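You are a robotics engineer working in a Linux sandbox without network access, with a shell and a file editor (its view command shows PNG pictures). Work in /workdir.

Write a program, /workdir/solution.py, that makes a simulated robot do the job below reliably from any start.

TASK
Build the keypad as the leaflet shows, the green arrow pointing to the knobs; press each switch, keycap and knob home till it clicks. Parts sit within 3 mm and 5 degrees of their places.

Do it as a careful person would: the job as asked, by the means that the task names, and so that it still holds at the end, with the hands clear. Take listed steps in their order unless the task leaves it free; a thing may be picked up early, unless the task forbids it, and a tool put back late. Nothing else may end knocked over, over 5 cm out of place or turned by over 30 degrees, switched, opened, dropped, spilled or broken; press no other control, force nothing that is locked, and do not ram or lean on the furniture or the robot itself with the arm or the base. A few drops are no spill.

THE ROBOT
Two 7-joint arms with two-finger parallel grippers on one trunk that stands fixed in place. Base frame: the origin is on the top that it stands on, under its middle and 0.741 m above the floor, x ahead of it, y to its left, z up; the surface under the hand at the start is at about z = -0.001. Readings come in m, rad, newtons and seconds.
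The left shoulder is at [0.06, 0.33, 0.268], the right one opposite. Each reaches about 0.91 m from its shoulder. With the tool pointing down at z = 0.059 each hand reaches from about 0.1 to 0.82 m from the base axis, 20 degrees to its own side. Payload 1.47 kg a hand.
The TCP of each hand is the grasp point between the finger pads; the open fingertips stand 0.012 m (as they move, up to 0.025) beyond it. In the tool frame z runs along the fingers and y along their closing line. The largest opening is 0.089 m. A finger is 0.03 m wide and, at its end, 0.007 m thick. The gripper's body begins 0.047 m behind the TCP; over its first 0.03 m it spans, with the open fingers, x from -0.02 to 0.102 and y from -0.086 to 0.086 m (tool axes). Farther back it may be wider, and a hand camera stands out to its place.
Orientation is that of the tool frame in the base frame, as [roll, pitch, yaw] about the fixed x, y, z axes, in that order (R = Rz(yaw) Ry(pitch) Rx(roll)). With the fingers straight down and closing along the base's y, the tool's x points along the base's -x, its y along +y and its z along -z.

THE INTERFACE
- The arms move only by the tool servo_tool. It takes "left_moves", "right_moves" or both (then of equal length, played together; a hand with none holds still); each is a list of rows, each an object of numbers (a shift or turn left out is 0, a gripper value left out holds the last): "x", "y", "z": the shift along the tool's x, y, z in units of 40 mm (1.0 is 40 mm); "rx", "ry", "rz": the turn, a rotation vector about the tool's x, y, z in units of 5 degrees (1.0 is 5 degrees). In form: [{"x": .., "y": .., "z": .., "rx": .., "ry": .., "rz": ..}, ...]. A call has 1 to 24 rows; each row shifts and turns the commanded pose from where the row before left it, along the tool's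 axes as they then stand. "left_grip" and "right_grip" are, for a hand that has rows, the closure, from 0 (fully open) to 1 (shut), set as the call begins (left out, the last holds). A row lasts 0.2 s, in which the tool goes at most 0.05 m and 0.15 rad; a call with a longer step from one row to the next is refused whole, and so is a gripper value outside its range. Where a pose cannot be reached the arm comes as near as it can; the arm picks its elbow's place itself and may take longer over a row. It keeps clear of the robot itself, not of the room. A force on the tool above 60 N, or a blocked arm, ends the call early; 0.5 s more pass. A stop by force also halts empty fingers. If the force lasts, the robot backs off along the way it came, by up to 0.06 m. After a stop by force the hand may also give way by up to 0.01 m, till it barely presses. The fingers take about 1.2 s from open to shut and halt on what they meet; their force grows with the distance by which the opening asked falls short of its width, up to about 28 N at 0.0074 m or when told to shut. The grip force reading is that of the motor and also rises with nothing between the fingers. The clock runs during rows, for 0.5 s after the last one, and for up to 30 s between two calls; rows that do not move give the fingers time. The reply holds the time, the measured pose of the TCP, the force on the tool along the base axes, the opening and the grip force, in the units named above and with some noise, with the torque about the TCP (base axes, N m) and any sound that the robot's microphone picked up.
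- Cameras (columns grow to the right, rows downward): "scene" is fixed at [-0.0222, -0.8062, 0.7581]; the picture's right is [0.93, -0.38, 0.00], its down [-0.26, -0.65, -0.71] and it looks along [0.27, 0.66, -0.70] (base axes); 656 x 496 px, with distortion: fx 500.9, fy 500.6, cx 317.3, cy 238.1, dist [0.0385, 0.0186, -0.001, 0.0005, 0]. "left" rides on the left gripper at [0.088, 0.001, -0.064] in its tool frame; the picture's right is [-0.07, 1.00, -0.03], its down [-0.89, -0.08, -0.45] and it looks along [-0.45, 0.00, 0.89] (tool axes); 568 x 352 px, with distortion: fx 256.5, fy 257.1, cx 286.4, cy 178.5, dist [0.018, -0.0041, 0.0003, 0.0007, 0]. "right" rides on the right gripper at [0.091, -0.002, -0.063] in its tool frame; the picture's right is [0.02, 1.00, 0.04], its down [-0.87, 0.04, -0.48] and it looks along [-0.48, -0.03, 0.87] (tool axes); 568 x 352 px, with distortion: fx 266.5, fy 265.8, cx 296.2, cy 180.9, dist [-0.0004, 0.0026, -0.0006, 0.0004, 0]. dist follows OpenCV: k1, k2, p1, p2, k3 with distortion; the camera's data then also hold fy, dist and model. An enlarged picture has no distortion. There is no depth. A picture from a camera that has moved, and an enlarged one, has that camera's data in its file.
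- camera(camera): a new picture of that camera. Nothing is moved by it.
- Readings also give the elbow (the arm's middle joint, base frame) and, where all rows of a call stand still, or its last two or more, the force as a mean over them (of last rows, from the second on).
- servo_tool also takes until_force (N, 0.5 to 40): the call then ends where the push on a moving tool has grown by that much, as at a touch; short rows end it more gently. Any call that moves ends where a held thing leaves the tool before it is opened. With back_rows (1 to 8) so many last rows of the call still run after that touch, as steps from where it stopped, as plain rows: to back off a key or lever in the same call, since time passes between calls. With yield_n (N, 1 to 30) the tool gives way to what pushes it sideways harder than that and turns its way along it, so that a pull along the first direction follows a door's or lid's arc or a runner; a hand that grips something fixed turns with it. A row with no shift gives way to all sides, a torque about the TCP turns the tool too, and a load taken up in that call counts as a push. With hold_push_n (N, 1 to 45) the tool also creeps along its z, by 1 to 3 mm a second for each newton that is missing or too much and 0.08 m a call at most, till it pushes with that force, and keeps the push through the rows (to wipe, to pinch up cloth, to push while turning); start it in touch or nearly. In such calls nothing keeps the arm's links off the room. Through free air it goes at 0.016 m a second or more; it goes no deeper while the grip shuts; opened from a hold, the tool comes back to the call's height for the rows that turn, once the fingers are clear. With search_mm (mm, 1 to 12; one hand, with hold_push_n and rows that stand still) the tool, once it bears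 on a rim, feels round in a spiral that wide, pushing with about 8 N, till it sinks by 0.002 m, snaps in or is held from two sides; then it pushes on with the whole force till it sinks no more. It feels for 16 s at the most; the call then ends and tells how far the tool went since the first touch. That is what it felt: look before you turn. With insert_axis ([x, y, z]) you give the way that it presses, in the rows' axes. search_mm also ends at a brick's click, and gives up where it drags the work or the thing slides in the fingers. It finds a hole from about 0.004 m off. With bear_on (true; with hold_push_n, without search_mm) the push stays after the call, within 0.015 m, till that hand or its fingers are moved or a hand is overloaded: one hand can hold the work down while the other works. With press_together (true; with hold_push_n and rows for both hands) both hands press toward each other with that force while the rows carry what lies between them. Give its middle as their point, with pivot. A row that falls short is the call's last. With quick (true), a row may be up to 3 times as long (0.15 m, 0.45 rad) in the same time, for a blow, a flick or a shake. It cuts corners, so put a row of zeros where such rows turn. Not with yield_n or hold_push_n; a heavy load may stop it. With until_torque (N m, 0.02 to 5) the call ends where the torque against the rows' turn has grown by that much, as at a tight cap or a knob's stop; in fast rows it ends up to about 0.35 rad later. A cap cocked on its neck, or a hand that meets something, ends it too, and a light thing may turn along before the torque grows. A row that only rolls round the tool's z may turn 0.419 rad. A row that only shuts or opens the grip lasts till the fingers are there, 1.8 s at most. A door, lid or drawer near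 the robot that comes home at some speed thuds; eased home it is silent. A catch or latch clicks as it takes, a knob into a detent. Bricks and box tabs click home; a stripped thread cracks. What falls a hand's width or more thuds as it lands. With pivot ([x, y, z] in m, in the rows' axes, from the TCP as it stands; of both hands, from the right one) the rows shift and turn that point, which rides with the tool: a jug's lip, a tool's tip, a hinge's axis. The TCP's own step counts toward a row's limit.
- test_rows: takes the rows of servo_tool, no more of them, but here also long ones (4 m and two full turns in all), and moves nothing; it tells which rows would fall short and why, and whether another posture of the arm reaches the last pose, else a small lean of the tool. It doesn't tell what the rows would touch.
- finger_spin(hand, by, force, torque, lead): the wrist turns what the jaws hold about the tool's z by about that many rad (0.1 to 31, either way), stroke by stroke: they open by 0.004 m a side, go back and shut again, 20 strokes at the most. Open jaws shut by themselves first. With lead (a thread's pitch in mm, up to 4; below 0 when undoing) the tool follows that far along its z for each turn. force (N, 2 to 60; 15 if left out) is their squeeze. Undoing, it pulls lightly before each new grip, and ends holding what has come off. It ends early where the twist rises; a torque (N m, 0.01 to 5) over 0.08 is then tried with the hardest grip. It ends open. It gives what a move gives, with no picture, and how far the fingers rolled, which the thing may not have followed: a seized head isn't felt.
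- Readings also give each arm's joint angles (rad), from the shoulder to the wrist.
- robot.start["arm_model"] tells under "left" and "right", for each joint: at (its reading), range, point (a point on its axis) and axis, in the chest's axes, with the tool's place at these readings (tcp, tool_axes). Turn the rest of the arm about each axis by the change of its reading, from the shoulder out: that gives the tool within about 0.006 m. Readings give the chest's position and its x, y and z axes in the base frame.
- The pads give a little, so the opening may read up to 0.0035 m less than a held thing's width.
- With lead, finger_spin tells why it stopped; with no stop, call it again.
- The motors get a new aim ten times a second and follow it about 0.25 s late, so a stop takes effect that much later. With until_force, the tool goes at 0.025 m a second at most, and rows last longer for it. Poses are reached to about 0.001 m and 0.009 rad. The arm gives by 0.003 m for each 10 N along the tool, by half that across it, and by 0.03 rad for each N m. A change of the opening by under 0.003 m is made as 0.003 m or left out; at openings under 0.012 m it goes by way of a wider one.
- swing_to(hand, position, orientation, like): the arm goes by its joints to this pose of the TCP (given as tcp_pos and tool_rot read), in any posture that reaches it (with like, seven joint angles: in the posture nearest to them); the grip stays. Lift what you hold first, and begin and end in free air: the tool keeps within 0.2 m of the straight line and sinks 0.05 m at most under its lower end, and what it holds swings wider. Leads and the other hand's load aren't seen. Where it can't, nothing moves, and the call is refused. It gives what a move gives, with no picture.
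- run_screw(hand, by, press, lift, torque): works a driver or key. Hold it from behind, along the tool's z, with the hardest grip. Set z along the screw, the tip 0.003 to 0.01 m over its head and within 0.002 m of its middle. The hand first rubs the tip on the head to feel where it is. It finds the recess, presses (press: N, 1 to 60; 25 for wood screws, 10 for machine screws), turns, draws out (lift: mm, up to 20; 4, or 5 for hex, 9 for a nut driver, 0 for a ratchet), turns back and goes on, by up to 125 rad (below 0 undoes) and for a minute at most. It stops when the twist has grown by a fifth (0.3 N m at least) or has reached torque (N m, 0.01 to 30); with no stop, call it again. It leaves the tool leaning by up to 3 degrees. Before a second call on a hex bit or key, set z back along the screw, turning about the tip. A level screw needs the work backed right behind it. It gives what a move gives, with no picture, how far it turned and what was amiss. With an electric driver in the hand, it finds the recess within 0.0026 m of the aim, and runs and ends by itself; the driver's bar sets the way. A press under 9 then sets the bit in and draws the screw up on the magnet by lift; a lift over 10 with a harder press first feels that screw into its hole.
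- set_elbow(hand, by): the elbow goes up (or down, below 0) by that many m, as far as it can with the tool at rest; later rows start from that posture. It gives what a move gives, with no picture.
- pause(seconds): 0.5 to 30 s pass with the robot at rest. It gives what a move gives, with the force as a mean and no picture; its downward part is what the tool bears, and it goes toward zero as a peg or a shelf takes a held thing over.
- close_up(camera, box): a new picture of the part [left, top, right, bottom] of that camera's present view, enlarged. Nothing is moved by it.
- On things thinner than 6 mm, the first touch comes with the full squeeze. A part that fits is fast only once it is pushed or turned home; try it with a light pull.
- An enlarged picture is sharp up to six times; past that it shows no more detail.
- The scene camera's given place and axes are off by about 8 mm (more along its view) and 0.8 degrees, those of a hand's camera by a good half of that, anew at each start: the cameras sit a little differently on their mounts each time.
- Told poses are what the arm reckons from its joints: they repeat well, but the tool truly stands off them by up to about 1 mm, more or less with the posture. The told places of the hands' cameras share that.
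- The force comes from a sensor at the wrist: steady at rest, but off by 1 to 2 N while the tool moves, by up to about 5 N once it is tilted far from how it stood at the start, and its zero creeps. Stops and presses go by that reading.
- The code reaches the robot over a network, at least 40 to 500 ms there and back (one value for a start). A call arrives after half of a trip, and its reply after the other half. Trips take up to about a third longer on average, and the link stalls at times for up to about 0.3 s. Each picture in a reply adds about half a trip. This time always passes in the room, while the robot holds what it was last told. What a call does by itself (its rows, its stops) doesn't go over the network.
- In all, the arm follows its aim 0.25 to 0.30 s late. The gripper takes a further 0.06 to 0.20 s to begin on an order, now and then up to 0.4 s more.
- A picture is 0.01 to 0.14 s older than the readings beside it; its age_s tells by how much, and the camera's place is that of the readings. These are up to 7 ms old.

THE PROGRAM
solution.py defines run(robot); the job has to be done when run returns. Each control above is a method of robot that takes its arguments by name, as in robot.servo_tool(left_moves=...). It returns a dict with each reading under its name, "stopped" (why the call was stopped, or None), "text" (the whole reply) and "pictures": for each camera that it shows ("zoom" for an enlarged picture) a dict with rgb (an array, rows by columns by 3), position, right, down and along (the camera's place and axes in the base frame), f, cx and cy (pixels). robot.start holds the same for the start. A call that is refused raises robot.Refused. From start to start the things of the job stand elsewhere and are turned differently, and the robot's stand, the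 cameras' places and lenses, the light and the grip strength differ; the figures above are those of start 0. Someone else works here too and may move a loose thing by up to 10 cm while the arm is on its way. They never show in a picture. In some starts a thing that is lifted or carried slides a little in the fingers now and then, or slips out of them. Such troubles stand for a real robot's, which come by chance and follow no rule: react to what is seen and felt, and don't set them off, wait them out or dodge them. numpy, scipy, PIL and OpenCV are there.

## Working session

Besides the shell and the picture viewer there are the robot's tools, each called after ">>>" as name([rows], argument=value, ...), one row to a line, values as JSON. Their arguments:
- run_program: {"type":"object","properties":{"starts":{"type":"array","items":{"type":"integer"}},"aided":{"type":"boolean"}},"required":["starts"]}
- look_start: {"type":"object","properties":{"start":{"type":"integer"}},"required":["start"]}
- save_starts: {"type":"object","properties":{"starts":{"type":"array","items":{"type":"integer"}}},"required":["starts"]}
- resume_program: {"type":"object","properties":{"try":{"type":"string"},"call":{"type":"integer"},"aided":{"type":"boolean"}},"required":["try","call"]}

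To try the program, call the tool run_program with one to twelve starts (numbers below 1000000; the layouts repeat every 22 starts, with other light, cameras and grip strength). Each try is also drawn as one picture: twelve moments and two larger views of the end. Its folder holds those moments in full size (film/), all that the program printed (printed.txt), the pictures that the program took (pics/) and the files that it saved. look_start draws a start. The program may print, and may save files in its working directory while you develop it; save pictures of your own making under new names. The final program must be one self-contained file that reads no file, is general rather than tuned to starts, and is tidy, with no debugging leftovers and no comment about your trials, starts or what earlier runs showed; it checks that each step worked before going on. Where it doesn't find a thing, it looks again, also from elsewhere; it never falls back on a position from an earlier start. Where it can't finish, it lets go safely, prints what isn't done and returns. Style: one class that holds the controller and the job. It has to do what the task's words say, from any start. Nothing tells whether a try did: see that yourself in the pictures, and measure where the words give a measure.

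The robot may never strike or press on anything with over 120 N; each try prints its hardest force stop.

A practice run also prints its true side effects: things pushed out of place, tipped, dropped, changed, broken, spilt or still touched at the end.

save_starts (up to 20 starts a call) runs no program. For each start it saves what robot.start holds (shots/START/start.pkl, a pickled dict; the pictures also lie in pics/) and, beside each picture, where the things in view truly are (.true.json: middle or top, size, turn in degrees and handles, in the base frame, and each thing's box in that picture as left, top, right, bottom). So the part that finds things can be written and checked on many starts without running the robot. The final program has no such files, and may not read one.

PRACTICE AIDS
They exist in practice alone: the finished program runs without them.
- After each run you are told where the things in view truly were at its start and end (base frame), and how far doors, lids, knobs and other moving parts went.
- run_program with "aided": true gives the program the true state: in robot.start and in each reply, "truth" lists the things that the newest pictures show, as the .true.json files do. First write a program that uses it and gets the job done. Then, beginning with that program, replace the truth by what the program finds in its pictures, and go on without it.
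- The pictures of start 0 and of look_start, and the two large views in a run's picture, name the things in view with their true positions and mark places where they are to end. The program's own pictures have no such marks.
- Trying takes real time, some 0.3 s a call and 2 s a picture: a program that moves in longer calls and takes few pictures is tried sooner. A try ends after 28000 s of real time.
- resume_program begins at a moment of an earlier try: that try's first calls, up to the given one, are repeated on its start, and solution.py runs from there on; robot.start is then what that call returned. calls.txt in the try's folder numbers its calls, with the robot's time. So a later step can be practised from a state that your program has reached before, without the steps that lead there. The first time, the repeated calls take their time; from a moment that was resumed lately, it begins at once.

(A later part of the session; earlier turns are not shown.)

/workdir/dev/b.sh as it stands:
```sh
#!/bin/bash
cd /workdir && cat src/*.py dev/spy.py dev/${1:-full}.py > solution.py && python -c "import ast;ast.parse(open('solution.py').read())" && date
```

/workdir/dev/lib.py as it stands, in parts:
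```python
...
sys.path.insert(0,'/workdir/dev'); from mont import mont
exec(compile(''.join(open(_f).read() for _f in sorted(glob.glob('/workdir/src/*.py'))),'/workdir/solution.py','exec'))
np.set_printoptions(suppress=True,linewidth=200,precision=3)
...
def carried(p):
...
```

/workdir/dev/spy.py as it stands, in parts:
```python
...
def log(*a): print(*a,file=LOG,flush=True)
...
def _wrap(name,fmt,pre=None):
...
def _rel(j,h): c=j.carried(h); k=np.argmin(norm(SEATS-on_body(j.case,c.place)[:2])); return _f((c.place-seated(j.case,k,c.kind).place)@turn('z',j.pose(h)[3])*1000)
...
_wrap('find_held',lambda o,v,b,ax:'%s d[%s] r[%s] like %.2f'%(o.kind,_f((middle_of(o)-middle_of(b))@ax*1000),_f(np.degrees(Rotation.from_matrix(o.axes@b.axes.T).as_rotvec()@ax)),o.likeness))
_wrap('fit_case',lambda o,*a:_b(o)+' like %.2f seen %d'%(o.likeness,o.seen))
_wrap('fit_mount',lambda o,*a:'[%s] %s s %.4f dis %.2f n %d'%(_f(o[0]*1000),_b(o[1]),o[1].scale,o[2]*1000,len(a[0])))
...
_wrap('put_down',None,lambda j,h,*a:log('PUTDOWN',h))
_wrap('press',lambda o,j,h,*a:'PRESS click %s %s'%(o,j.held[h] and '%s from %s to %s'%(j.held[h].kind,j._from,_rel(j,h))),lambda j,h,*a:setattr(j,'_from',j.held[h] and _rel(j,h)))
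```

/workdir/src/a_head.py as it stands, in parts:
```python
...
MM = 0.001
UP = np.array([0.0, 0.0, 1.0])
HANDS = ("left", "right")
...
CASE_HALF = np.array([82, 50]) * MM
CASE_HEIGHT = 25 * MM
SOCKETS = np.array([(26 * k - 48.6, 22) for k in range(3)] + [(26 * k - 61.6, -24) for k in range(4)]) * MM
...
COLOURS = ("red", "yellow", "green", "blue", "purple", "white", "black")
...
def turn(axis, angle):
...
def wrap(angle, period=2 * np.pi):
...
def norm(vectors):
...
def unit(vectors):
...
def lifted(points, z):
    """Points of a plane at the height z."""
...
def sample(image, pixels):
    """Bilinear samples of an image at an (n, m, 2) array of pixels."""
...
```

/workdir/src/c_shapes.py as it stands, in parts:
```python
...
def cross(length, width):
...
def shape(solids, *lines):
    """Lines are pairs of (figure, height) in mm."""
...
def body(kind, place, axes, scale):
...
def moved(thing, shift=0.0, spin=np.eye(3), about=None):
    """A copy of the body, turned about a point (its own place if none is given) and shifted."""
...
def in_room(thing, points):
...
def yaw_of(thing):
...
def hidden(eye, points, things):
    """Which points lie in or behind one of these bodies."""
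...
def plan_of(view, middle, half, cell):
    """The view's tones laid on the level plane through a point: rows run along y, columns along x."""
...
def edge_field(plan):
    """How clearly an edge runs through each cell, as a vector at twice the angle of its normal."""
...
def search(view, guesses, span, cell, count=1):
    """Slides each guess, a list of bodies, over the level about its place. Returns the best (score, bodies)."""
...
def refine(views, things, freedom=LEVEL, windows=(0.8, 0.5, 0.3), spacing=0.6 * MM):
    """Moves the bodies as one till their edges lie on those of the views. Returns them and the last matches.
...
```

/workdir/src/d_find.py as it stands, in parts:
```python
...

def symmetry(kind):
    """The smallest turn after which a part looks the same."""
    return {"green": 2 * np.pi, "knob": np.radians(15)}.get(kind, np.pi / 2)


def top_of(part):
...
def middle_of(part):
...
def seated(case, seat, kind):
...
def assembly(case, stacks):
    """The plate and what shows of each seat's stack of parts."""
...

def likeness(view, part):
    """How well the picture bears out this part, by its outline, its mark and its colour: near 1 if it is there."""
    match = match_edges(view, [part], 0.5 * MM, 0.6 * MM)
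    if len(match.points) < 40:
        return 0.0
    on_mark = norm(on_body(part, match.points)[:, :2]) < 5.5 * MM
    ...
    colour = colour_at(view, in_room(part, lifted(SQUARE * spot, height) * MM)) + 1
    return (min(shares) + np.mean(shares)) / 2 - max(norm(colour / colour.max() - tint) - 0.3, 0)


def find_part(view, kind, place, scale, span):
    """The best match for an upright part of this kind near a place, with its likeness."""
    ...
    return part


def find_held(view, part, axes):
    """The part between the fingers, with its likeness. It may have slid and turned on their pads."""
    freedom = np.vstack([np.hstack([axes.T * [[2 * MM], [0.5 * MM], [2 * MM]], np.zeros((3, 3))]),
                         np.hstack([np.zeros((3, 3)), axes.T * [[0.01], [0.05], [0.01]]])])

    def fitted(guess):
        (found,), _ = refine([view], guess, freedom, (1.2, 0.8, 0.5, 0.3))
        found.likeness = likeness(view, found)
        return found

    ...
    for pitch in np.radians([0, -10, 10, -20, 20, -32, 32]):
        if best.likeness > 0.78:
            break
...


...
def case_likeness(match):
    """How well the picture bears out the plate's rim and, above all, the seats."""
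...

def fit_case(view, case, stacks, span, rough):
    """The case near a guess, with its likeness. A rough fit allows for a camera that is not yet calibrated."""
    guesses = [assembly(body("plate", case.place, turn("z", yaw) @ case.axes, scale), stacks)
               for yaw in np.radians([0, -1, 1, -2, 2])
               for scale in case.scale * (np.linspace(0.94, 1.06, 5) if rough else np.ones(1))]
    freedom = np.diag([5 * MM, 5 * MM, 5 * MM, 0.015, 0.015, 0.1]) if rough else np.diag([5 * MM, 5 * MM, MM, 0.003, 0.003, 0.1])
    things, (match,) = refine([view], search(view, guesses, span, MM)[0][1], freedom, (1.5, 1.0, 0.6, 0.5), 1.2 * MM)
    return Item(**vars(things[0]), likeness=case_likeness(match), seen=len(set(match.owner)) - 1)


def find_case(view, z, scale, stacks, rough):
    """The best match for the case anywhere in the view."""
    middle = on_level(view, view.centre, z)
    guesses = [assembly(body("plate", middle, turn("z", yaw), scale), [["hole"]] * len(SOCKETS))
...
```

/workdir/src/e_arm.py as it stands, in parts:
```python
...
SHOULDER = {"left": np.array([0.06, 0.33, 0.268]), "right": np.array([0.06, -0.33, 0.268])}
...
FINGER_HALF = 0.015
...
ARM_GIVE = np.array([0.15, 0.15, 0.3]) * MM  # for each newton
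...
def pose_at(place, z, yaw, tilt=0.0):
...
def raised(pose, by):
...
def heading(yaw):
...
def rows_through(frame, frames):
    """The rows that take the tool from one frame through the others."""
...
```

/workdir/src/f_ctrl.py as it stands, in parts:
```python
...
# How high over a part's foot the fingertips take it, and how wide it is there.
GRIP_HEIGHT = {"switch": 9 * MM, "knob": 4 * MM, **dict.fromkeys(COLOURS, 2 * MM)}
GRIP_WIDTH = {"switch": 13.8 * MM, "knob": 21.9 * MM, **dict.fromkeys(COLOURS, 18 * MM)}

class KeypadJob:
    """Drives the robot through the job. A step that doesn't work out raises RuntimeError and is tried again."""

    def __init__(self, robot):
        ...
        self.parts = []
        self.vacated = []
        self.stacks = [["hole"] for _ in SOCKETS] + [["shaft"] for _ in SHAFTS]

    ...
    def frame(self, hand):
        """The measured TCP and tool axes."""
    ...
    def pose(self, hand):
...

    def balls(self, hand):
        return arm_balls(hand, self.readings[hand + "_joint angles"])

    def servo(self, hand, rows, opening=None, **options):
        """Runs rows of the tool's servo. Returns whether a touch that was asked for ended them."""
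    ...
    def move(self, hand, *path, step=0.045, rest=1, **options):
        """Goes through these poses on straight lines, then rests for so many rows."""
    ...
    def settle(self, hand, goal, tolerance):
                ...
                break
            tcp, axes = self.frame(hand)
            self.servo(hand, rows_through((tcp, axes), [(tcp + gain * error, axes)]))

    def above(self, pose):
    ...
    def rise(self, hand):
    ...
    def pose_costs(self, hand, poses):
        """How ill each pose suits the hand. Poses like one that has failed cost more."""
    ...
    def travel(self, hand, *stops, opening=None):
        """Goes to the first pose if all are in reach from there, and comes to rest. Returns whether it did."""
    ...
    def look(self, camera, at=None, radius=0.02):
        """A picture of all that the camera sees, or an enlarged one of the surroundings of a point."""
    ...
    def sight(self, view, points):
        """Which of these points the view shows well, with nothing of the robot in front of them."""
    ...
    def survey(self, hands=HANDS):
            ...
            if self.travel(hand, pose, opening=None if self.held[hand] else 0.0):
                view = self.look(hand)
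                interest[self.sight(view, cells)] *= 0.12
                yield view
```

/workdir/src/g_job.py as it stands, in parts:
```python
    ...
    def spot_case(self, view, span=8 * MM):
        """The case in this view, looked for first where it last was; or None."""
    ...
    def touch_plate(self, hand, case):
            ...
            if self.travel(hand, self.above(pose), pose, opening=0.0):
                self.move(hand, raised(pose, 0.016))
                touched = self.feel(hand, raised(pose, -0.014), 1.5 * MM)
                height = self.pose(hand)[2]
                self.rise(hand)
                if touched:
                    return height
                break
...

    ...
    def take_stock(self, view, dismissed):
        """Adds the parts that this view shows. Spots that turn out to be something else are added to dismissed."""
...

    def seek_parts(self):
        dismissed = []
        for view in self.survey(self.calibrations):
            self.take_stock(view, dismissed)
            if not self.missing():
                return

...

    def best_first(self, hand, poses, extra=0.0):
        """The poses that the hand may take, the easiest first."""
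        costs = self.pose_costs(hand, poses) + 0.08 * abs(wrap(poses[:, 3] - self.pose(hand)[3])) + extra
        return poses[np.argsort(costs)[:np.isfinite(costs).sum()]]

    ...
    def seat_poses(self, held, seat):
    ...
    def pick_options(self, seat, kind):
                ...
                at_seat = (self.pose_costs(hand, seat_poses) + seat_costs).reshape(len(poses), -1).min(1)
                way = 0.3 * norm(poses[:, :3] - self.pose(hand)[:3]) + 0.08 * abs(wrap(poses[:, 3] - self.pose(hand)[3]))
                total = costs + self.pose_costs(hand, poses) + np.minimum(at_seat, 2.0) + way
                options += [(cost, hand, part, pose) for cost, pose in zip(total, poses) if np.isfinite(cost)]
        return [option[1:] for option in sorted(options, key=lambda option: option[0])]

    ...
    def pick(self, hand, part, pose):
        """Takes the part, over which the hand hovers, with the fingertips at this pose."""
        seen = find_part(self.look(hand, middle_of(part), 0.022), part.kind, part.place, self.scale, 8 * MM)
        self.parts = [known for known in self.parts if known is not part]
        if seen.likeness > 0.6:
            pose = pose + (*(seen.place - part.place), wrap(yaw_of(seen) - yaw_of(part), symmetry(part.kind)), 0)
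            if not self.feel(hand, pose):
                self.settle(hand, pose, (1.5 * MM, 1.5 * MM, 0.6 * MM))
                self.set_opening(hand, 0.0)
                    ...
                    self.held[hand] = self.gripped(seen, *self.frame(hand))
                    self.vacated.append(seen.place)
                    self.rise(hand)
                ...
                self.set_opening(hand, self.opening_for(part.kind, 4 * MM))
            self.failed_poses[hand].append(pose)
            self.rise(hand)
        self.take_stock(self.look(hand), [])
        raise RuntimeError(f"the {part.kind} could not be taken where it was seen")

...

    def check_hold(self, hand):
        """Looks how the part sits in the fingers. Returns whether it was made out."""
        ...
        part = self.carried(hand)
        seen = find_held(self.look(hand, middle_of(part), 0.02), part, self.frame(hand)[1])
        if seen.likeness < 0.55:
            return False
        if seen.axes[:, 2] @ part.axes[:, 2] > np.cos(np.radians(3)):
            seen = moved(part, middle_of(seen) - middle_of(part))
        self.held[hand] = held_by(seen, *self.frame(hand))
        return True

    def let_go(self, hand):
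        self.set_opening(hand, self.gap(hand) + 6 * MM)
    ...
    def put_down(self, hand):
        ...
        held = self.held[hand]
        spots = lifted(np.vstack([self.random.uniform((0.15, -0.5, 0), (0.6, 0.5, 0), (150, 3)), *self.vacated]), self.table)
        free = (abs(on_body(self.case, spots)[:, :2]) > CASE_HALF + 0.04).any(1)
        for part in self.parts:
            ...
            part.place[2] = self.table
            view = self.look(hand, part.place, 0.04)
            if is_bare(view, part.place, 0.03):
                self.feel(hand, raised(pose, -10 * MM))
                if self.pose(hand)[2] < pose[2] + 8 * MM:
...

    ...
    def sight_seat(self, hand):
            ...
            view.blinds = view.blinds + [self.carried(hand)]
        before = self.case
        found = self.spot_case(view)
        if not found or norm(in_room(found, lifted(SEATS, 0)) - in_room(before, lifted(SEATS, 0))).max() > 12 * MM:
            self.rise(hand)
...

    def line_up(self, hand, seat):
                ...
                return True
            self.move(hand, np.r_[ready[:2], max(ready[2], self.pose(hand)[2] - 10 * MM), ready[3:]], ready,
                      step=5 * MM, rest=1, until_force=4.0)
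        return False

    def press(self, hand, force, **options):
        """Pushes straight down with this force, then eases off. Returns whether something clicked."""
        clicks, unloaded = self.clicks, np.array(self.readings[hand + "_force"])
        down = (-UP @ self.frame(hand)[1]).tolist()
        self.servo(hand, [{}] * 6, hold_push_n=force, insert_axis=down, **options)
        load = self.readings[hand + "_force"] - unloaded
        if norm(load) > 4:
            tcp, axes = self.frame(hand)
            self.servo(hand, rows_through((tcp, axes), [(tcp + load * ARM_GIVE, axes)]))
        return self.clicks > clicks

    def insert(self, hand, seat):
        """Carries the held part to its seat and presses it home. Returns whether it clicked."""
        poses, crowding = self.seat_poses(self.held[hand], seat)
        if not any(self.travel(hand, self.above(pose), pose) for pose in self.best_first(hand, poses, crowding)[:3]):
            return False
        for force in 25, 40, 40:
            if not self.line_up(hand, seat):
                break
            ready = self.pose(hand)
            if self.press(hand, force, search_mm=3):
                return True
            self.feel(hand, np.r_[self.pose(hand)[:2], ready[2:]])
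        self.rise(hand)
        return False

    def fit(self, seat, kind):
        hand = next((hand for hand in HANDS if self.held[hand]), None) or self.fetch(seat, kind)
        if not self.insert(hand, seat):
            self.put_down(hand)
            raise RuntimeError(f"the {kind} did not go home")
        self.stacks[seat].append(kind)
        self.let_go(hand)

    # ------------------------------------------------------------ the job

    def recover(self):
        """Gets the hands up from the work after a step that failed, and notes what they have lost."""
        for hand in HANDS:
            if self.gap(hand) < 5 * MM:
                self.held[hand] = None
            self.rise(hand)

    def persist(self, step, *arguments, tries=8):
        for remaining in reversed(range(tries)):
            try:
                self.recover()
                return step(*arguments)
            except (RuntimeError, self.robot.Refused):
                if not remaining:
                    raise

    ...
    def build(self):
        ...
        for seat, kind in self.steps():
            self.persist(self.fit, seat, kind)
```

View /workdir/view/a.png

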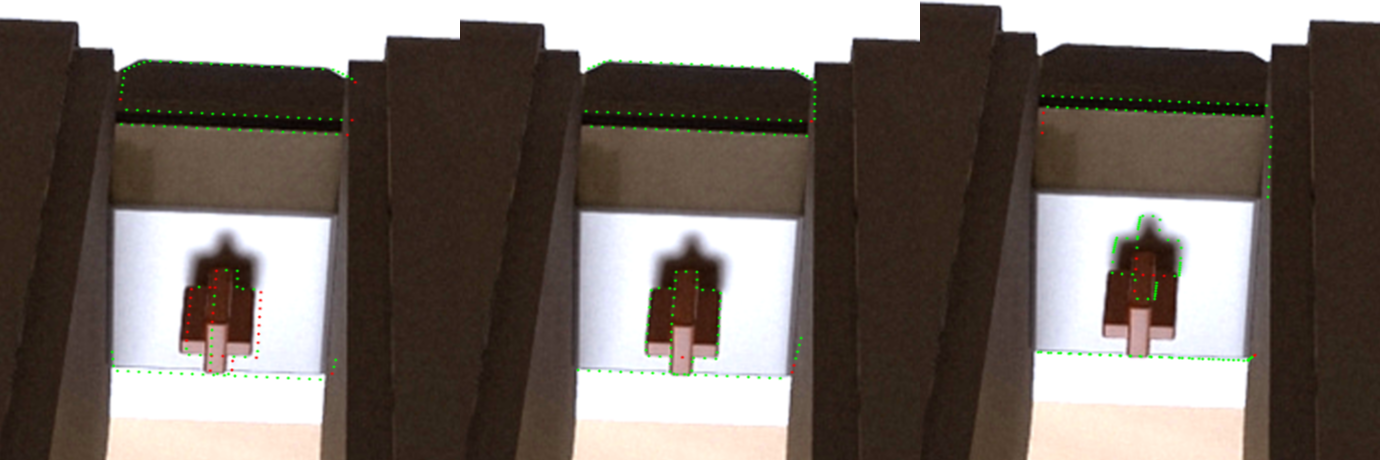

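```bash
cd /workdir && cat > dev/ed.py <<'EOF'
def sub(f,*pairs):
    f='/workdir/'+(f if '/' in f else 'src/'+f+'.py'); s=open(f).read()
    for a,b in zip(pairs[::2],pairs[1::2]):
        assert s.count(a)==1,(s.count(a),a); s=s.replace(a,b)
    open(f,'w').write(s)
def redef(f,name,new):
    """replace a function or method"""
    import re
    f='/workdir/src/'+f+'.py'; s=open(f).read(); m=re.search(r'^( *)def %s\('%name,s,re.M); ind=m.group(1)
    e=re.compile(r'\n+(?= {0,%d}\S)|\n*\Z'%len(ind)).search(s,m.end())
    open(f,'w').write(s[:m.start()]+new.strip('\n')+s[e.start():] if new else s[:m.start()]+s[e.end():])
EOF
python - <<'EOF'
exec(open('dev/ed.py').read())
sub('a_head','CASE_HEIGHT = 25 * MM','CASE_HEIGHT = 24 * MM')
sub('f_ctrl','{"switch": 9 * MM, "knob": 4 * MM, **dict.fromkeys(COLOURS, 2 * MM)}','{"switch": 8.6 * MM, "knob": 3.5 * MM, **dict.fromkeys(COLOURS, 2 * MM)}','self.vacated = []','self.bare_spots = []')
redef('f_ctrl','feel','''
    def feel(self, hand, goal, slow=6 * MM):
        """Goes straight to a pose, the last stretch slowly, but stops at a touch. Returns whether it did."""
        way = wrap(goal - self.pose(hand))
        length = norm(way[:3])
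        left = np.arange(0, min(slow, length - MM) + 0.1 * MM, 1.5 * MM)[:0:-1]
        return self.move(hand, *(goal - way * rest / length for rest in left), goal, step=5 * MM, rest=0, until_force=4.0)

    def shift(self, hand, by, times=1, **options):
        """Shifts the tool by a vector, without a turn."""
        tcp, axes = self.frame(hand)
        return self.servo(hand, rows_through((tcp, axes), [(tcp + by, axes)]) * times, **options)
''')
sub('f_ctrl','''            tcp, axes = self.frame(hand)
            self.servo(hand, rows_through((tcp, axes), [(tcp + gain * error, axes)]))''','''            self.shift(hand, gain * error)''')
sub('d_find','def likeness(view, part):','def likeness(view, part, leeway):',
'''near 1 if it is there."""''','''near 1 if it is there.

    The colour may be off by the leeway, as it is under glare.
    """''','- tint) - 0.3, 0)','- tint) - leeway, 0)',
'def find_part(view, kind, place, scale, span):','def find_part(view, kind, place, scale, span, leeway=0.3):','likeness(view, part)\n    return part','likeness(view, part, leeway)\n    return part',
'found.likeness = likeness(view, found)','''found.likeness = likeness(view, found, GLARE) - 15 * norm(in_room(found, part.shape.corners) - corners).mean()''',
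'''    def fitted(guess):''','''    corners = in_room(part, part.shape.corners)

    def fitted(guess):''',"[[0.01], [0.05], [0.01]]])])\n\n","[[0.01], [0.05], [0.01]]])])\n",
'best.likeness > 0.78','best.likeness > 0.72',
'''

def symmetry(''','''GLARE = 0.7


def symmetry(''')
redef('d_find','is_bare','''
def is_bare(view, places):
    """For each of these places on the table, whether the view shows no edge within a hand's room of it."""
    middle = places.mean(0)
    plan, points, shown = plan_of(view, middle, abs(places - middle).max() + 0.035, 1.5 * MM)
    covered = hidden(view.position, points.reshape(-1, 3), view.blinds).reshape(shown.shape)
    edges = (norm(edge_field(plan)) > 0.55) & (cv2.dilate(np.uint8(covered), np.ones((9, 9))) == 0)
    clutter = cv2.blur(np.float32(edges + 0.02 * (covered | ~shown)), (39, 39))
    return sample(clutter, (places - points[0, 0])[None, :, :2] / (1.5 * MM))[0] < 0.01
''')
redef('d_find','fit_case','''
def fit_case(view, case, stacks, span, rough):
    """The case near a guess, with its likeness. A rough fit allows for a camera that is not yet calibrated."""
    guesses = [assembly(body("plate", case.place, turn("z", yaw) @ case.axes, scale), stacks)
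               for yaw in np.radians([0, -1, 1, -2, 2])
               for scale in case.scale * (1.03 ** np.arange(-6, 7) if rough else np.ones(1))]
    found = search(view, guesses, span, MM)[0][1][0]
    place = view.position + (found.place - view.position) * case.scale / found.scale
    freedom = np.diag([5 * MM, 5 * MM, 5 * MM, 0.015, 0.015, 0.1] if rough else [5 * MM, 5 * MM, MM, 0.003, 0.003, 0.1])
    things, (match,) = refine([view], assembly(body("plate", place, found.axes, case.scale), stacks), freedom,
                              (1.5, 1.0, 0.6, 0.5), 1.2 * MM)
    return Item(**vars(things[0]), likeness=case_likeness(match), seen=len(set(match.owner)) - 1)
''')
sub('g_job','pose, -0.014), 1.5 * MM)','pose, -0.016), slow=0.036)','self.move(hand, raised(pose, 0.016))','self.move(hand, raised(pose, 0.02))',
'self.scale, 8 * MM)\n        self.parts = [','self.scale, 8 * MM, GLARE)\n        self.parts = [',
'''            if not self.feel(hand, pose):
                self.settle''','''            touched = self.feel(hand, pose, slow=3 * MM)
            if self.pose(hand)[2] < pose[2] + 2 * MM:
                pose[2] = self.pose(hand)[2] + MM if touched else pose[2]
                self.settle''',
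'self.vacated.append(seen.place)','self.bare_spots.append(seen.place)',
'''            self.failed_poses[hand].append(pose)
            self.rise(hand)
        self.take_stock''','''            self.rise(hand)
        self.failed_poses[hand].append(pose)
        self.take_stock''',
'''        spots = lifted(np.vstack([self.random.uniform((0.15, -0.5, 0), (0.6, 0.5, 0), (150, 3)), *self.vacated]), self.table)
''','''        spots = lifted(self.bare_spots[-400:], self.table)
''',
'''            view = self.look(hand, part.place, 0.04)
            if is_bare(view, part.place, 0.03):
                self.feel(hand, raised(pose, -10 * MM))''','''            if is_bare(self.look_past(hand), part.place[None])[0]:
                self.feel(hand, raised(pose, -8 * MM), slow=16 * MM)''',
'''        view = self.look(hand)
        if self.held[hand]:
            view.blinds = view.blinds + [self.carried(hand)]
        before = self.case
        found = self.spot_case(view)
''','''        before = self.case
        found = self.spot_case(self.look_past(hand))
''',
'''    def check_hold(''','''    def look_past(self, hand):
        """A view of the room in which the held part counts as a blind."""
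        view = self.look(hand)
        if self.held[hand]:
            view.blinds = view.blinds + [self.carried(hand)]
        return view

    def check_hold(''',
'''        if seen.axes[:, 2] @ part.axes[:, 2] > np.cos(np.radians(3)):
            seen = moved(part, middle_of(seen) - middle_of(part))
''','''        if seen.axes[:, 2] @ part.axes[:, 2] > np.cos(np.radians(3)):
            # The picture tells a small change of range or pitch less surely than the grasp did.
            slide, ray = middle_of(seen) - middle_of(part), unit(middle_of(part) - view.position)
            doubt = 0.75 if norm(np.cross(slide, ray)) < 1.2 * MM else 0.0
            seen = moved(part, slide - doubt * ray * (slide @ ray))
''',
'''        seen = find_held(self.look(hand, middle_of(part), 0.02), part, self.frame(hand)[1])
''','''        view = self.look(hand, middle_of(part), 0.02)
        seen = find_held(view, part, self.frame(hand)[1])
''','seen.likeness < 0.55','seen.likeness < 0.5',
'''            self.take_stock(view, dismissed)
''','''            self.take_stock(view, dismissed)
            self.note_bare_spots(view)
''',
'''    def seek_parts(''','''    def note_bare_spots(self, view):
        """Keeps in mind where, among the parts, the view shows room to put one down."""
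        spots = lifted([thing.place + 0.05 * heading(angle) for thing in self.parts + [self.case]
                        for angle in self.random.uniform(0, 2 * np.pi, 4)], self.table)
        spots = spots[self.sight(view, spots)]
        if len(spots):
            self.bare_spots += list(spots[is_bare(view, spots)])

    def seek_parts(''',
'''            self.move(hand, np.r_[ready[:2], max(ready[2], self.pose(hand)[2] - 10 * MM), ready[3:]], ready,
                      step=5 * MM, rest=1, until_force=4.0)
''','''            self.feel(hand, ready, slow=3 * MM)
''')
redef('g_job','press','''
    def press(self, hand, force, **options):
        """Pushes straight down with this force, then eases off."""
        unloaded = np.array(self.readings[hand + "_force"])
        self.servo(hand, [{}] * 7, hold_push_n=force, insert_axis=(-UP @ self.frame(hand)[1]).tolist(), **options)
        load = self.readings[hand + "_force"] - unloaded
        if norm(load) > 5:
            self.shift(hand, load * ARM_GIVE)

    def way_to_go(self, hand, seat):
        """How far the held part is above its home."""
        part = self.carried(hand)
        return (part.place - seated(self.case, seat, part.kind).place)[2]

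    def push_home(self, hand, seat, force):
        """Sinks the lined-up part, feels for the way in if it stands on a rim, and presses. Returns whether it clicked."""
        clicks = self.clicks
        self.shift(hand, -2 * MM * UP, int(self.way_to_go(hand, seat) / (2 * MM)) + 3, until_force=4.0)
        if self.clicks == clicks and self.way_to_go(hand, seat) > 2.5 * MM:
            self.press(hand, force, search_mm=2)
        if self.clicks == clicks and self.way_to_go(hand, seat) < 4.5 * MM:
            self.press(hand, force, yield_n=2)
        return self.clicks > clicks
''')
sub('g_job','if self.press(hand, force, search_mm=3):','if self.push_home(hand, seat, force):','for force in 25, 40, 40:','for force in 28, 42, 42:')
sub('dev/spy.py',"_wrap('press',lambda o,j,h,*a:'PRESS click %s %s'%(o,j.held[h] and '%s from %s to %s'%(j.held[h].kind,j._from,_rel(j,h))),lambda j,h,*a:setattr(j,'_from',j.held[h] and _rel(j,h)))",
"""_wrap('push_home',lambda o,j,h,*a:'PRESS %s %s %s t%.0f %s > %s'%(o,h[0],j.held[h].kind,np.degrees(j.pose(h)[4]),j._from,_rel(j,h)),lambda j,h,*a:setattr(j,'_from',_rel(j,h)))
_press=KeypadJob.press
def wrapped(j,h,f,**k):
    if j.held[h]: j._from+=' > %s %s'%(_rel(j,h),'SEARCH' if 'search_mm' in k else 'push')
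    return _press(j,h,f,**k)
KeypadJob.press=wrapped""")
EOF
dev/b.sh
```

```text
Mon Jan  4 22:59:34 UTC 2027
```

>>> run_program(starts=[26,43], aided=true)

```text
start 26: the program ran to its end; ended at 668 s after 472 calls; force stops 5, the hardest at 62 N; side effects: none; picture: runs/016_start26/film.png
truly, at the start (base frame, m): keypad case middle [0.36, -0.145, 0.012], turned -67.0 degrees; key switch middle [0.368, 0.041, 0.003], turned 162.0 degrees; blue keycap middle [0.398, -0.367, 0.001], turned 62.0 degrees; key switch middle [0.183, 0.268, 0.003], turned 176.0 degrees; green keycap middle [0.202, -0.098, 0.001], turned -167.0 degrees; key switch middle [0.412, 0.002, 0.003], turned -74.0 degrees; purple keycap middle [0.518, -0.372, 0.001], turned 156.0 degrees; key switch middle [0.431, 0.052, 0.003], turned -64.0 degrees; yellow keycap middle [0.3, -0.323, 0.001], turned 97.0 degrees; key switch middle [0.342, -0.022, 0.003], turned -69.0 degrees; red keycap middle [0.386, -0.292, 0.001], turned -100.0 degrees; key switch middle [0.226, 0.115, 0.003], turned -137.0 degrees; white keycap middle [0.313, 0.016, 0.001], turned 15.0 degrees; key switch middle [0.1, 0.168, 0.003], turned 0.0 degrees; black keycap middle [0.492, -0.275, 0.001], turned 107.0 degrees; brass knob middle [0.261, -0.214, 0.003], turned -90.0 degrees
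truly, at the end (base frame, m): keypad case middle [0.341, -0.155, 0.012], turned -72.0 degrees; key switch middle [0.308, -0.13, 0.02], turned -161.0 degrees; blue keycap middle [0.346, -0.104, 0.03], turned 18.0 degrees; green keycap middle [0.354, -0.128, 0.03], turned -72.0 degrees; key switch middle [0.362, -0.151, 0.02], turned -71.0 degrees; purple keycap middle [0.362, -0.151, 0.03], turned -162.0 degrees; key switch middle [0.3, -0.106, 0.02], turned -71.0 degrees; yellow keycap middle [0.3, -0.106, 0.03], turned 108.0 degrees; red keycap middle [0.308, -0.13, 0.03], turned -71.0 degrees; white keycap middle [0.316, -0.154, 0.03], turned 18.0 degrees; key switch middle [0.324, -0.178, 0.02], turned -71.0 degrees; black keycap middle [0.324, -0.178, 0.03], turned 108.0 degrees; brass knob middle [0.378, -0.2, 0.028], turned 167.0 degrees; brass knob middle [0.336, -0.214, 0.028], turned 5.0 degrees; leaflet middle [0.635, -0.069, 0.124], turned -71.0 degrees

start 43: the program ran to its end; ended at 552 s after 435 calls; force stops 0; side effects: none; picture: runs/016_start43/film.png
truly, at the start (base frame, m): keypad case middle [0.353, 0.035, 0.008], turned 18.0 degrees; key switch middle [0.188, 0.223, -0.001], turned 20.0 degrees; purple keycap middle [0.302, -0.081, -0.003], turned -95.0 degrees; key switch middle [0.255, -0.027, -0.001], turned 97.0 degrees; green keycap middle [0.38, -0.236, -0.003], turned 10.0 degrees; key switch middle [0.261, -0.093, -0.001], turned 143.0 degrees; black keycap middle [0.484, -0.062, -0.003], turned -92.0 degrees; key switch middle [0.451, 0.201, -0.001], turned -19.0 degrees; yellow keycap middle [0.401, -0.133, -0.003], turned -8.0 degrees; key switch middle [0.387, 0.23, -0.001], turned -77.0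 degrees; white keycap middle [0.212, -0.038, -0.003], turned -60.0 degrees; key switch middle [0.415, 0.17, -0.001], turned 77.0 degrees; red keycap middle [0.364, -0.097, -0.003], turned 157.0 degrees; key switch middle [0.458, 0.301, -0.001], turned -110.0 degrees; blue keycap middle [0.525, -0.254, -0.003], turned 112.0 degrees; brass knob middle [0.423, -0.217, -0.001], turned 176.0 degrees
truly, at the end (base frame, m): keypad case middle [0.382, 0.036, 0.008], turned 20.0 degrees; purple keycap middle [0.332, 0.039, 0.025], turned -69.0 degrees; key switch middle [0.355, 0.048, 0.015], turned 110.0 degrees; green keycap middle [0.355, 0.048, 0.025], turned 20.0 degrees; key switch middle [0.378, 0.056, 0.015], turned 110.0 degrees; black keycap middle [0.378, 0.056, 0.025], turned -159.0 degrees; key switch middle [0.404, 0.02, 0.015], turned 20.0 degrees; yellow keycap middle [0.336, -0.005, 0.025], turned 19.0 degrees; key switch middle [0.332, 0.039, 0.015], turned -70.0 degrees; white keycap middle [0.358, 0.003, 0.025], turned -70.0 degrees; key switch middle [0.381, 0.012, 0.015], turned 20.0 degrees; red keycap middle [0.381, 0.012, 0.025], turned -160.0 degrees; key switch middle [0.336, -0.005, 0.015], turned -70.0 degrees; blue keycap middle [0.404, 0.02, 0.025], turned -160.0 degrees; brass knob middle [0.423, 0.073, 0.023], turned -132.0 degrees; brass knob middle [0.438, 0.033, 0.023], turned -134.0 degrees
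```

```bash
cd /workdir; cat > dev/sum.sh <<'EOF'
#!/bin/bash
# usage: sum.sh runprefix
for d in /workdir/runs/$1*; do echo "== $(basename $d)"; grep -h "PRESS\|SETBACK\|FAILED\|DONE\|REFUSED\|passed its limit\|PUTDOWN\|Error" $d/log.txt | cut -d'|' -f1 | sed 's/  # push_home PRESS //; s/stopped in row/row/; s/(the readings are.*//; s/the force on the tool passed its//' | cut -c1-150; done
EOF
chmod +x dev/sum.sh; dev/sum.sh 016
```

```text
== 016_start26
True l switch t-0 -0.3 -0.1 7.9 > -0.2 -0.2 1.0 push > -0.6 0.3 -0.1
True l switch t0 -0.1 0.5 8.0 > -0.3 0.6 0.9 push > -0.5 0.1 -0.3
True l switch t1 -0.1 0.0 8.5 > -0.1 0.1 1.0 push > -0.9 0.1 -0.2
True l switch t1 -0.1 -0.0 8.3 > -0.1 0.1 1.0 push > -0.3 0.4 -0.3
True l switch t1 0.0 0.1 8.9 > -0.2 0.4 0.9 push > -0.6 0.5 -0.6
True r switch t-0 0.0 -0.1 8.6 > -0.2 -0.1 -0.4
True r switch t-0 -0.1 0.1 8.7 > -0.2 0.7 0.6 push > 0.2 -1.1 -0.3
True r blue t0 -0.6 -0.6 8.2 > -0.8 -0.1 1.7 push > -0.6 -0.5 -0.4
True r green t1 -0.5 0.1 7.8 > -0.4 -0.0 1.8 push > -0.4 1.6 -2.0
True r purple t-0 -0.1 -0.5 8.0 > 0.1 -0.1 1.7 push > -0.9 2.9 -3.5
True r yellow t0 0.4 -0.2 8.3 > -0.4 -0.3 1.7 push > -0.7 0.9 -1.9
True r red t1 0.1 -0.3 8.3 > -0.3 -0.5 1.7 push > -0.8 1.5 -1.9
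True r white t0 -0.0 0.3 8.1 > 0.0 -0.1 1.5 push > -0.7 3.6 -3.3
True r black t-0 0.4 0.3 8.2 > -0.1 -0.5 1.4 push > -0.6 2.3 -2.4
False r knob t-0 0.2 -0.6 13.3 > -0.2 -0.2 1.1 push > 0.1 3.2 -4.9
378 push_home/press r t516 [384.8 -193.7 19.5 112.4 -0.1] F -1.8 -0.1 3.8 g20.8 row 3 (right hand):  limit at 60 N 
False r knob t-0 0.4 0.2 12.2 > -0.2 -0.6 0.7 push > -0.7 -1.2 0.5
383 push_home/press r t523 [387.7 -192.3 19.7 112.4 -0.1] F -2.6 -0.4 5.3 g20.8 row 4 (right hand):  limit at 60 N 
False r knob t-0 -0.3 0.1 11.5 > -0.3 -0.3 0.9 push > -0.3 -3.6 1.0
PUTDOWN right
SETBACK fit the knob did not go home
411 push_home/press r t565 [388.6 -191.8 18.5 22.5 0.1] F -1.5 -0.9 0.9 g20.8 heard: snap row 7 (right hand):  limit at 60 N 
True r knob t0 -0.3 0.9 12.7 > 0.1 0.0 0.8 push > 1.2 0.0 -5.6
False r knob t0 0.4 -0.1 12.4 > 0.0 -0.1 1.5 push > -0.8 -1.8 -4.0
436 push_home/press r t599 [341.7 -213.0 18.8 -37.4 -0.5] F -1.2 0.5 0.5 g21.1 row 5 (right hand):  limit at 60 N 
437 push_home/press r t601 [341.7 -213.2 18.6 -37.6 0.1] F -2.0 0.3 1.0 g21.1 row 7 (right hand):  limit at 62 N 
False r knob t0 0.0 0.4 14.1 > -0.5 -0.1 8.4 SEARCH > -0.3 0.4 1.0 push > -0.2 0.2 0.8
False r knob t0 -0.3 0.2 12.7 > -0.1 0.2 8.2 SEARCH > -1.6 -1.0 0.8 push > -2.1 -1.6 15.2
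PUTDOWN right
SETBACK fit the knob did not go home
True r knob t-0 -0.1 0.2 12.7 > 0.0 0.1 1.3 push > -0.2 -1.6 -4.0
DONE
== 016_start43
True l switch t0 0.0 -0.2 8.0 > 0.2 -1.0 1.2 push > 0.9 -3.4 0.2
True l switch t0 0.6 -0.1 8.2 > 0.4 -0.1 1.0 push > 1.5 -2.0 -0.2
True l switch t0 0.3 0.1 8.3 > 0.3 0.1 1.0 push > 1.9 -1.9 -0.2
True l switch t0 -0.0 -0.3 7.4 > 0.1 -0.6 0.4 push > 0.5 -2.9 -0.7
True r switch t-0 -0.1 0.5 8.8 > 0.1 0.7 0.6 push > 2.3 2.2 -0.7
True r switch t1 -0.2 0.5 7.6 > 0.9 0.6 0.6 push > 2.5 1.3 -0.4
True r switch t-1 -0.6 -0.2 8.4 > -0.7 -0.2 0.7 push > -3.7 -1.6 -0.6
True r purple t-1 -0.2 0.1 6.9 > -0.8 0.1 1.6 push > -2.4 -1.7 -0.3
True l green t0 0.1 -0.0 7.9 > 0.0 -0.4 2.5 push > 1.1 -2.6 0.5
True l black t1 0.1 0.3 6.7 > 0.1 -0.0 1.6 push > 0.9 -1.6 0.2
True l yellow t1 -0.2 0.5 8.7 > 0.4 -0.2 1.9 push > 1.3 -3.5 0.1
True l white t1 0.1 0.3 7.8 > -0.3 -0.4 3.5 SEARCH > 1.1 0.5 1.5 push > 2.5 -1.5 0.2
True l red t0 0.3 -0.4 7.4 > 0.5 -0.9 1.6 push > 1.6 -3.3 0.1
True r blue t1 0.1 -0.1 8.0 > 0.3 0.2 0.6 push > 3.5 1.4 -0.8
True r knob t0 -0.2 -0.5 12.8 > 0.7 0.2 0.4 push > 2.7 -1.2 -1.7
True l knob t-0 0.0 0.4 13.1 > -0.4 0.2 1.4 push > -1.0 2.3 -0.7
DONE
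```

View /workdir/runs/016_start43/film.png

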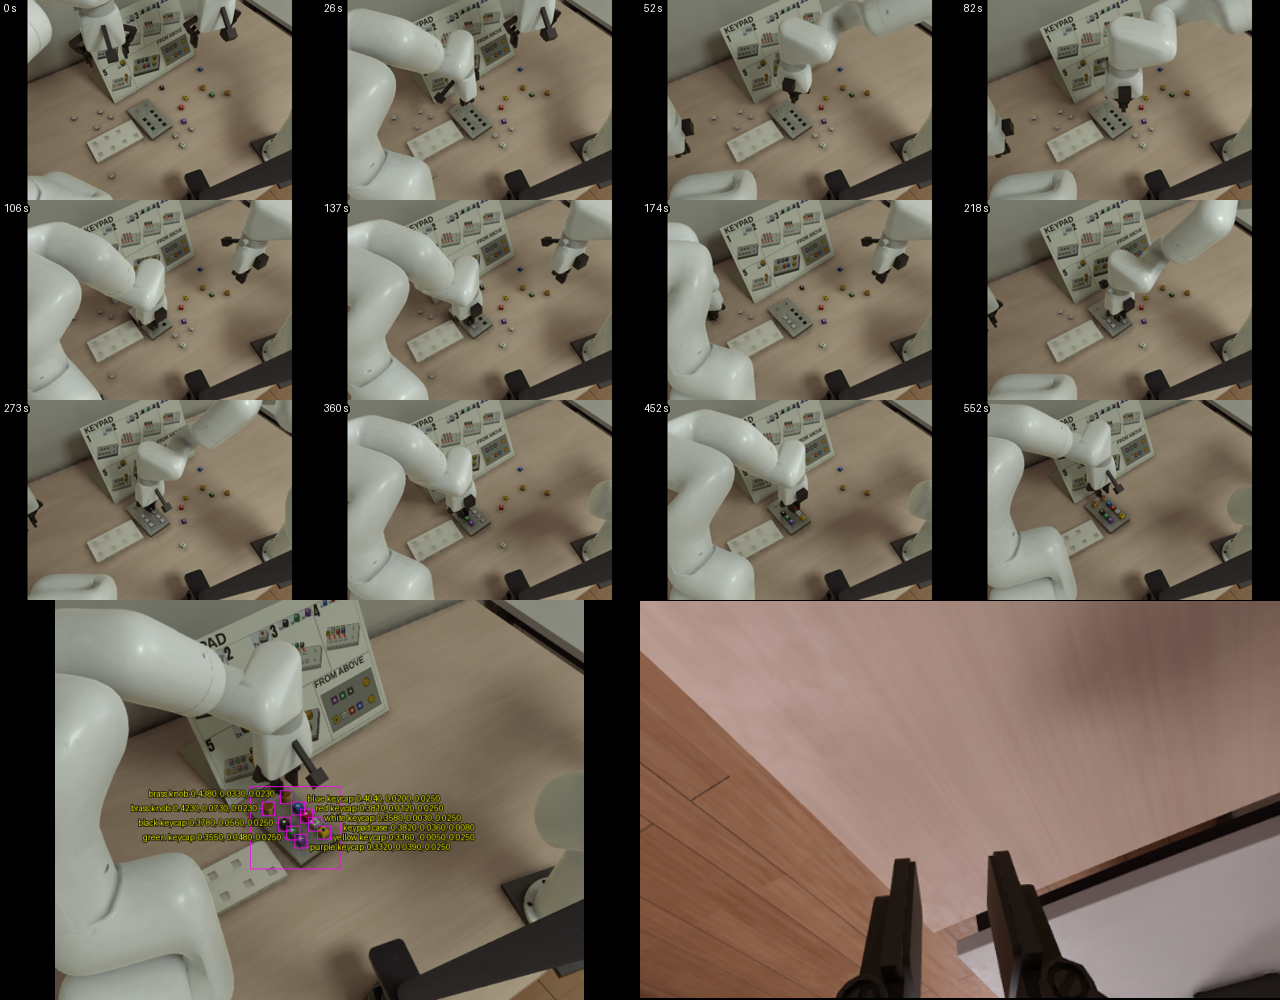

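```bash
cd /workdir && ls -l --time-style=full-iso runs/016*/log.txt | cut -c30- && python - <<'EOF'
exec(open('dev/ed.py').read())
sub('f_ctrl','''    def balls(self, hand):''','''    def force(self, hand):
        return np.array(self.readings[hand + "_force"])

    def balls(self, hand):''')
redef('g_job','press','''
    def press(self, hand, most):
        """Pushes down harder step by step till something clicks, the hand slips or the push is at its most.
        Then eases off. Returns whether it clicked."""
        clicks, unloaded, height = self.clicks, self.force(hand), self.pose(hand)[2]
        # An arm that pushes down spreads away from its shoulder, which would drag the case along.
        lean = 0.2 * unit(lifted(SHOULDER[hand] - self.pose(hand)[:3], 0))
        load = np.zeros(3)
        for _ in range(8):
            if self.clicks > clicks or load[2] > most or self.pose(hand)[2] < height - 2.5 * MM:
                break
            self.shift(hand, MM * (lean - UP) + lifted(load * ARM_GIVE, 0) / 2, 3)
            load = self.force(hand) - unloaded
        self.ease_off(hand, unloaded)
        return self.clicks > clicks

    def ease_off(self, hand, unloaded):
        load = self.force(hand) - unloaded
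        if norm(load) > 5:
            self.shift(hand, load * ARM_GIVE)
''')
redef('g_job','push_home','''
    def push_home(self, hand, seat):
        """Sinks the lined-up part, feels for the way in if it stands on a rim, and presses it. Returns whether it went in."""
        clicks, unloaded = self.clicks, self.force(hand)
        self.shift(hand, -2 * MM * UP, int(self.way_to_go(hand, seat) / (2 * MM)) + 3, until_force=4.0)
        if self.clicks == clicks and self.way_to_go(hand, seat) > ENTERED:
            self.servo(hand, [{}] * 6, hold_push_n=12, search_mm=2, insert_axis=(-UP @ self.frame(hand)[1]).tolist())
            self.ease_off(hand, unloaded)
        way_to_go = self.way_to_go(hand, seat)
        if self.clicks == clicks and way_to_go < ENTERED + 2 * MM:
            self.press(hand, 18)
        return self.clicks > clicks or way_to_go < ENTERED
''')
redef('g_job','insert','''
    def insert(self, hand, seat):
        """Carries the held part to its seat and sets it in. Returns whether it went in."""
        poses, crowding = self.seat_poses(self.held[hand], seat)
        if not any(self.travel(hand, self.above(pose), pose) for pose in self.best_first(hand, poses, crowding)[:3]):
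            return False
        for _ in range(3):
            if not self.line_up(hand, seat):
                break
            ready = self.pose(hand)
            if self.push_home(hand, seat):
                return True
            self.move(hand, np.r_[self.pose(hand)[:2], ready[2:]], step=3 * MM)
        self.rise(hand)
        return False

    def sits_in(self, part, seat):
        """Whether a loose part stands in this seat the right way round, so that a press would send it home."""
        home = seated(self.case, seat, part.kind)
        return (norm(part.place - home.place) < 3 * MM and part.axes[2, 2] > np.cos(np.radians(10))
                and (part.kind == "knob" or abs(wrap(yaw_of(part) - yaw_of(home), symmetry(part.kind))) < np.radians(8)))

    def press_top(self, part, seat):
        """Presses with shut fingers on a part that stands in its seat, till it clicks."""
        top = top_of(part)
        poses = np.array([pose_at(top + np.sign(tilt) * FINGER_HALF * np.cos(tilt) * heading(yaw),
                                  top[2] + FINGER_HALF * abs(np.sin(tilt)), yaw, tilt)
                          for yaw in yaw_of(self.case) + np.arange(8) * np.pi / 4 for tilt in np.radians([0, 20, -20])])
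        options = [(cost, hand, pose) for hand in self.calibrations
                   for cost, pose in zip(self.effort(hand, poses) + 4 * abs(poses[:, 4]), poses)]
        for _, hand, pose in sorted(options, key=lambda option: option[0])[:8]:
            if self.travel(hand, self.above(pose), pose, opening=0.0):
                break
        else:
            raise RuntimeError(f"the {part.kind} is out of reach in its seat")
        self.parts = [known for known in self.parts if known is not part]
        self.sight_seat(hand)
        home = seated(self.case, seat, part.kind)
        seen = find_part(self.look(hand, middle_of(home), 0.022), part.kind, home.place + MM * UP, self.scale, 4 * MM, GLARE)
        if seen.likeness < 0.55 or not self.sits_in(seen, seat):
            raise RuntimeError(f"the {part.kind} does not stand in its seat")
        pose = pose + (*(top_of(home) - top), 0, 0)
        clicks = self.clicks
        if self.feel(hand, raised(pose, -4 * MM), slow=9 * MM) and self.pose(hand)[2] < pose[2] + 4 * MM:
            if self.clicks == clicks:
                self.press(hand, 42)
        self.rise(hand)
        if self.clicks == clicks:
            raise RuntimeError(f"the {part.kind} did not click")
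''')
redef('g_job','fit','''
    def fit(self, seat, kind):
        """Gets a part of this kind into the seat and presses it till it clicks."""
        standing = next((part for part in self.parts if part.kind == kind and self.sits_in(part, seat)), None)
        if not standing:
            hand = next((hand for hand in HANDS if self.held[hand]), None) or self.fetch(seat, kind)
            clicks = self.clicks
            if not self.insert(hand, seat):
                self.put_down(hand)
                raise RuntimeError(f"the {kind} did not go in")
            self.held[hand] = None
            if self.clicks == clicks:
                standing = seated(self.case, seat, kind)
            else:
                self.stacks[seat].append(kind)
            self.let_go(hand)
        if standing:
            self.press_top(standing, seat)
            self.stacks[seat].append(kind)
''')
sub('g_job','''    def best_first(self, hand, poses, extra=0.0):''','''    def effort(self, hand, poses):
        """The cost of each pose and of the way there."""
        way = wrap(poses - self.pose(hand))
        return self.pose_costs(hand, poses) + 0.3 * norm(way[:, :3]) + 0.08 * abs(way[:, 3])

    def best_first(self, hand, poses, extra=0.0):''',
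'costs = self.pose_costs(hand, poses) + 0.08 * abs(wrap(poses[:, 3] - self.pose(hand)[3])) + extra','costs = self.effort(hand, poses) + extra',
'''                way = 0.3 * norm(poses[:, :3] - self.pose(hand)[:3]) + 0.08 * abs(wrap(poses[:, 3] - self.pose(hand)[3]))
                total = costs + self.pose_costs(hand, poses) + np.minimum(at_seat, 2.0) + way
''','''                total = costs + self.effort(hand, poses) + np.minimum(at_seat, 2.0)
''','''            self.persist(self.fit, seat, kind)''','''            self.persist(lambda: kind in self.stacks[seat] or self.fit(seat, kind))''')
sub('f_ctrl','''

class KeypadJob''','''# A part that is nearer than this to its home has found the way in.
ENTERED = 2.6 * MM


class KeypadJob''')
sub('dev/spy.py',"""    if j.held[h]: j._from+=' > %s %s'%(_rel(j,h),'SEARCH' if 'search_mm' in k else 'push')
    return _press(j,h,f,**k)""","""    if j.held[h]: j._from+=' > %s%s'%(_rel(j,h),' SEARCHED'*(j.robot.n>j._n+1))
    n=j.robot.n; o=_press(j,h,f,**k)
    if j.held[h]: j._from+=' push%d %s'%(j.robot.n-n,'' if o else 'NOCLICK')
    else: log('PRESS TOP',o,j.robot.n-n)
    return o""","lambda j,h,*a:setattr(j,'_from',_rel(j,h))","lambda j,h,*a:vars(j).update(_from=_rel(j,h),_n=j.robot.n)")
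EOF
dev/b.sh
```

```text
0 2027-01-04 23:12:30.784730714 +0000 runs/016_start26/log.txt
9 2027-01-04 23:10:21.068725243 +0000 runs/016_start43/log.txt
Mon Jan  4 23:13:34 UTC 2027
```

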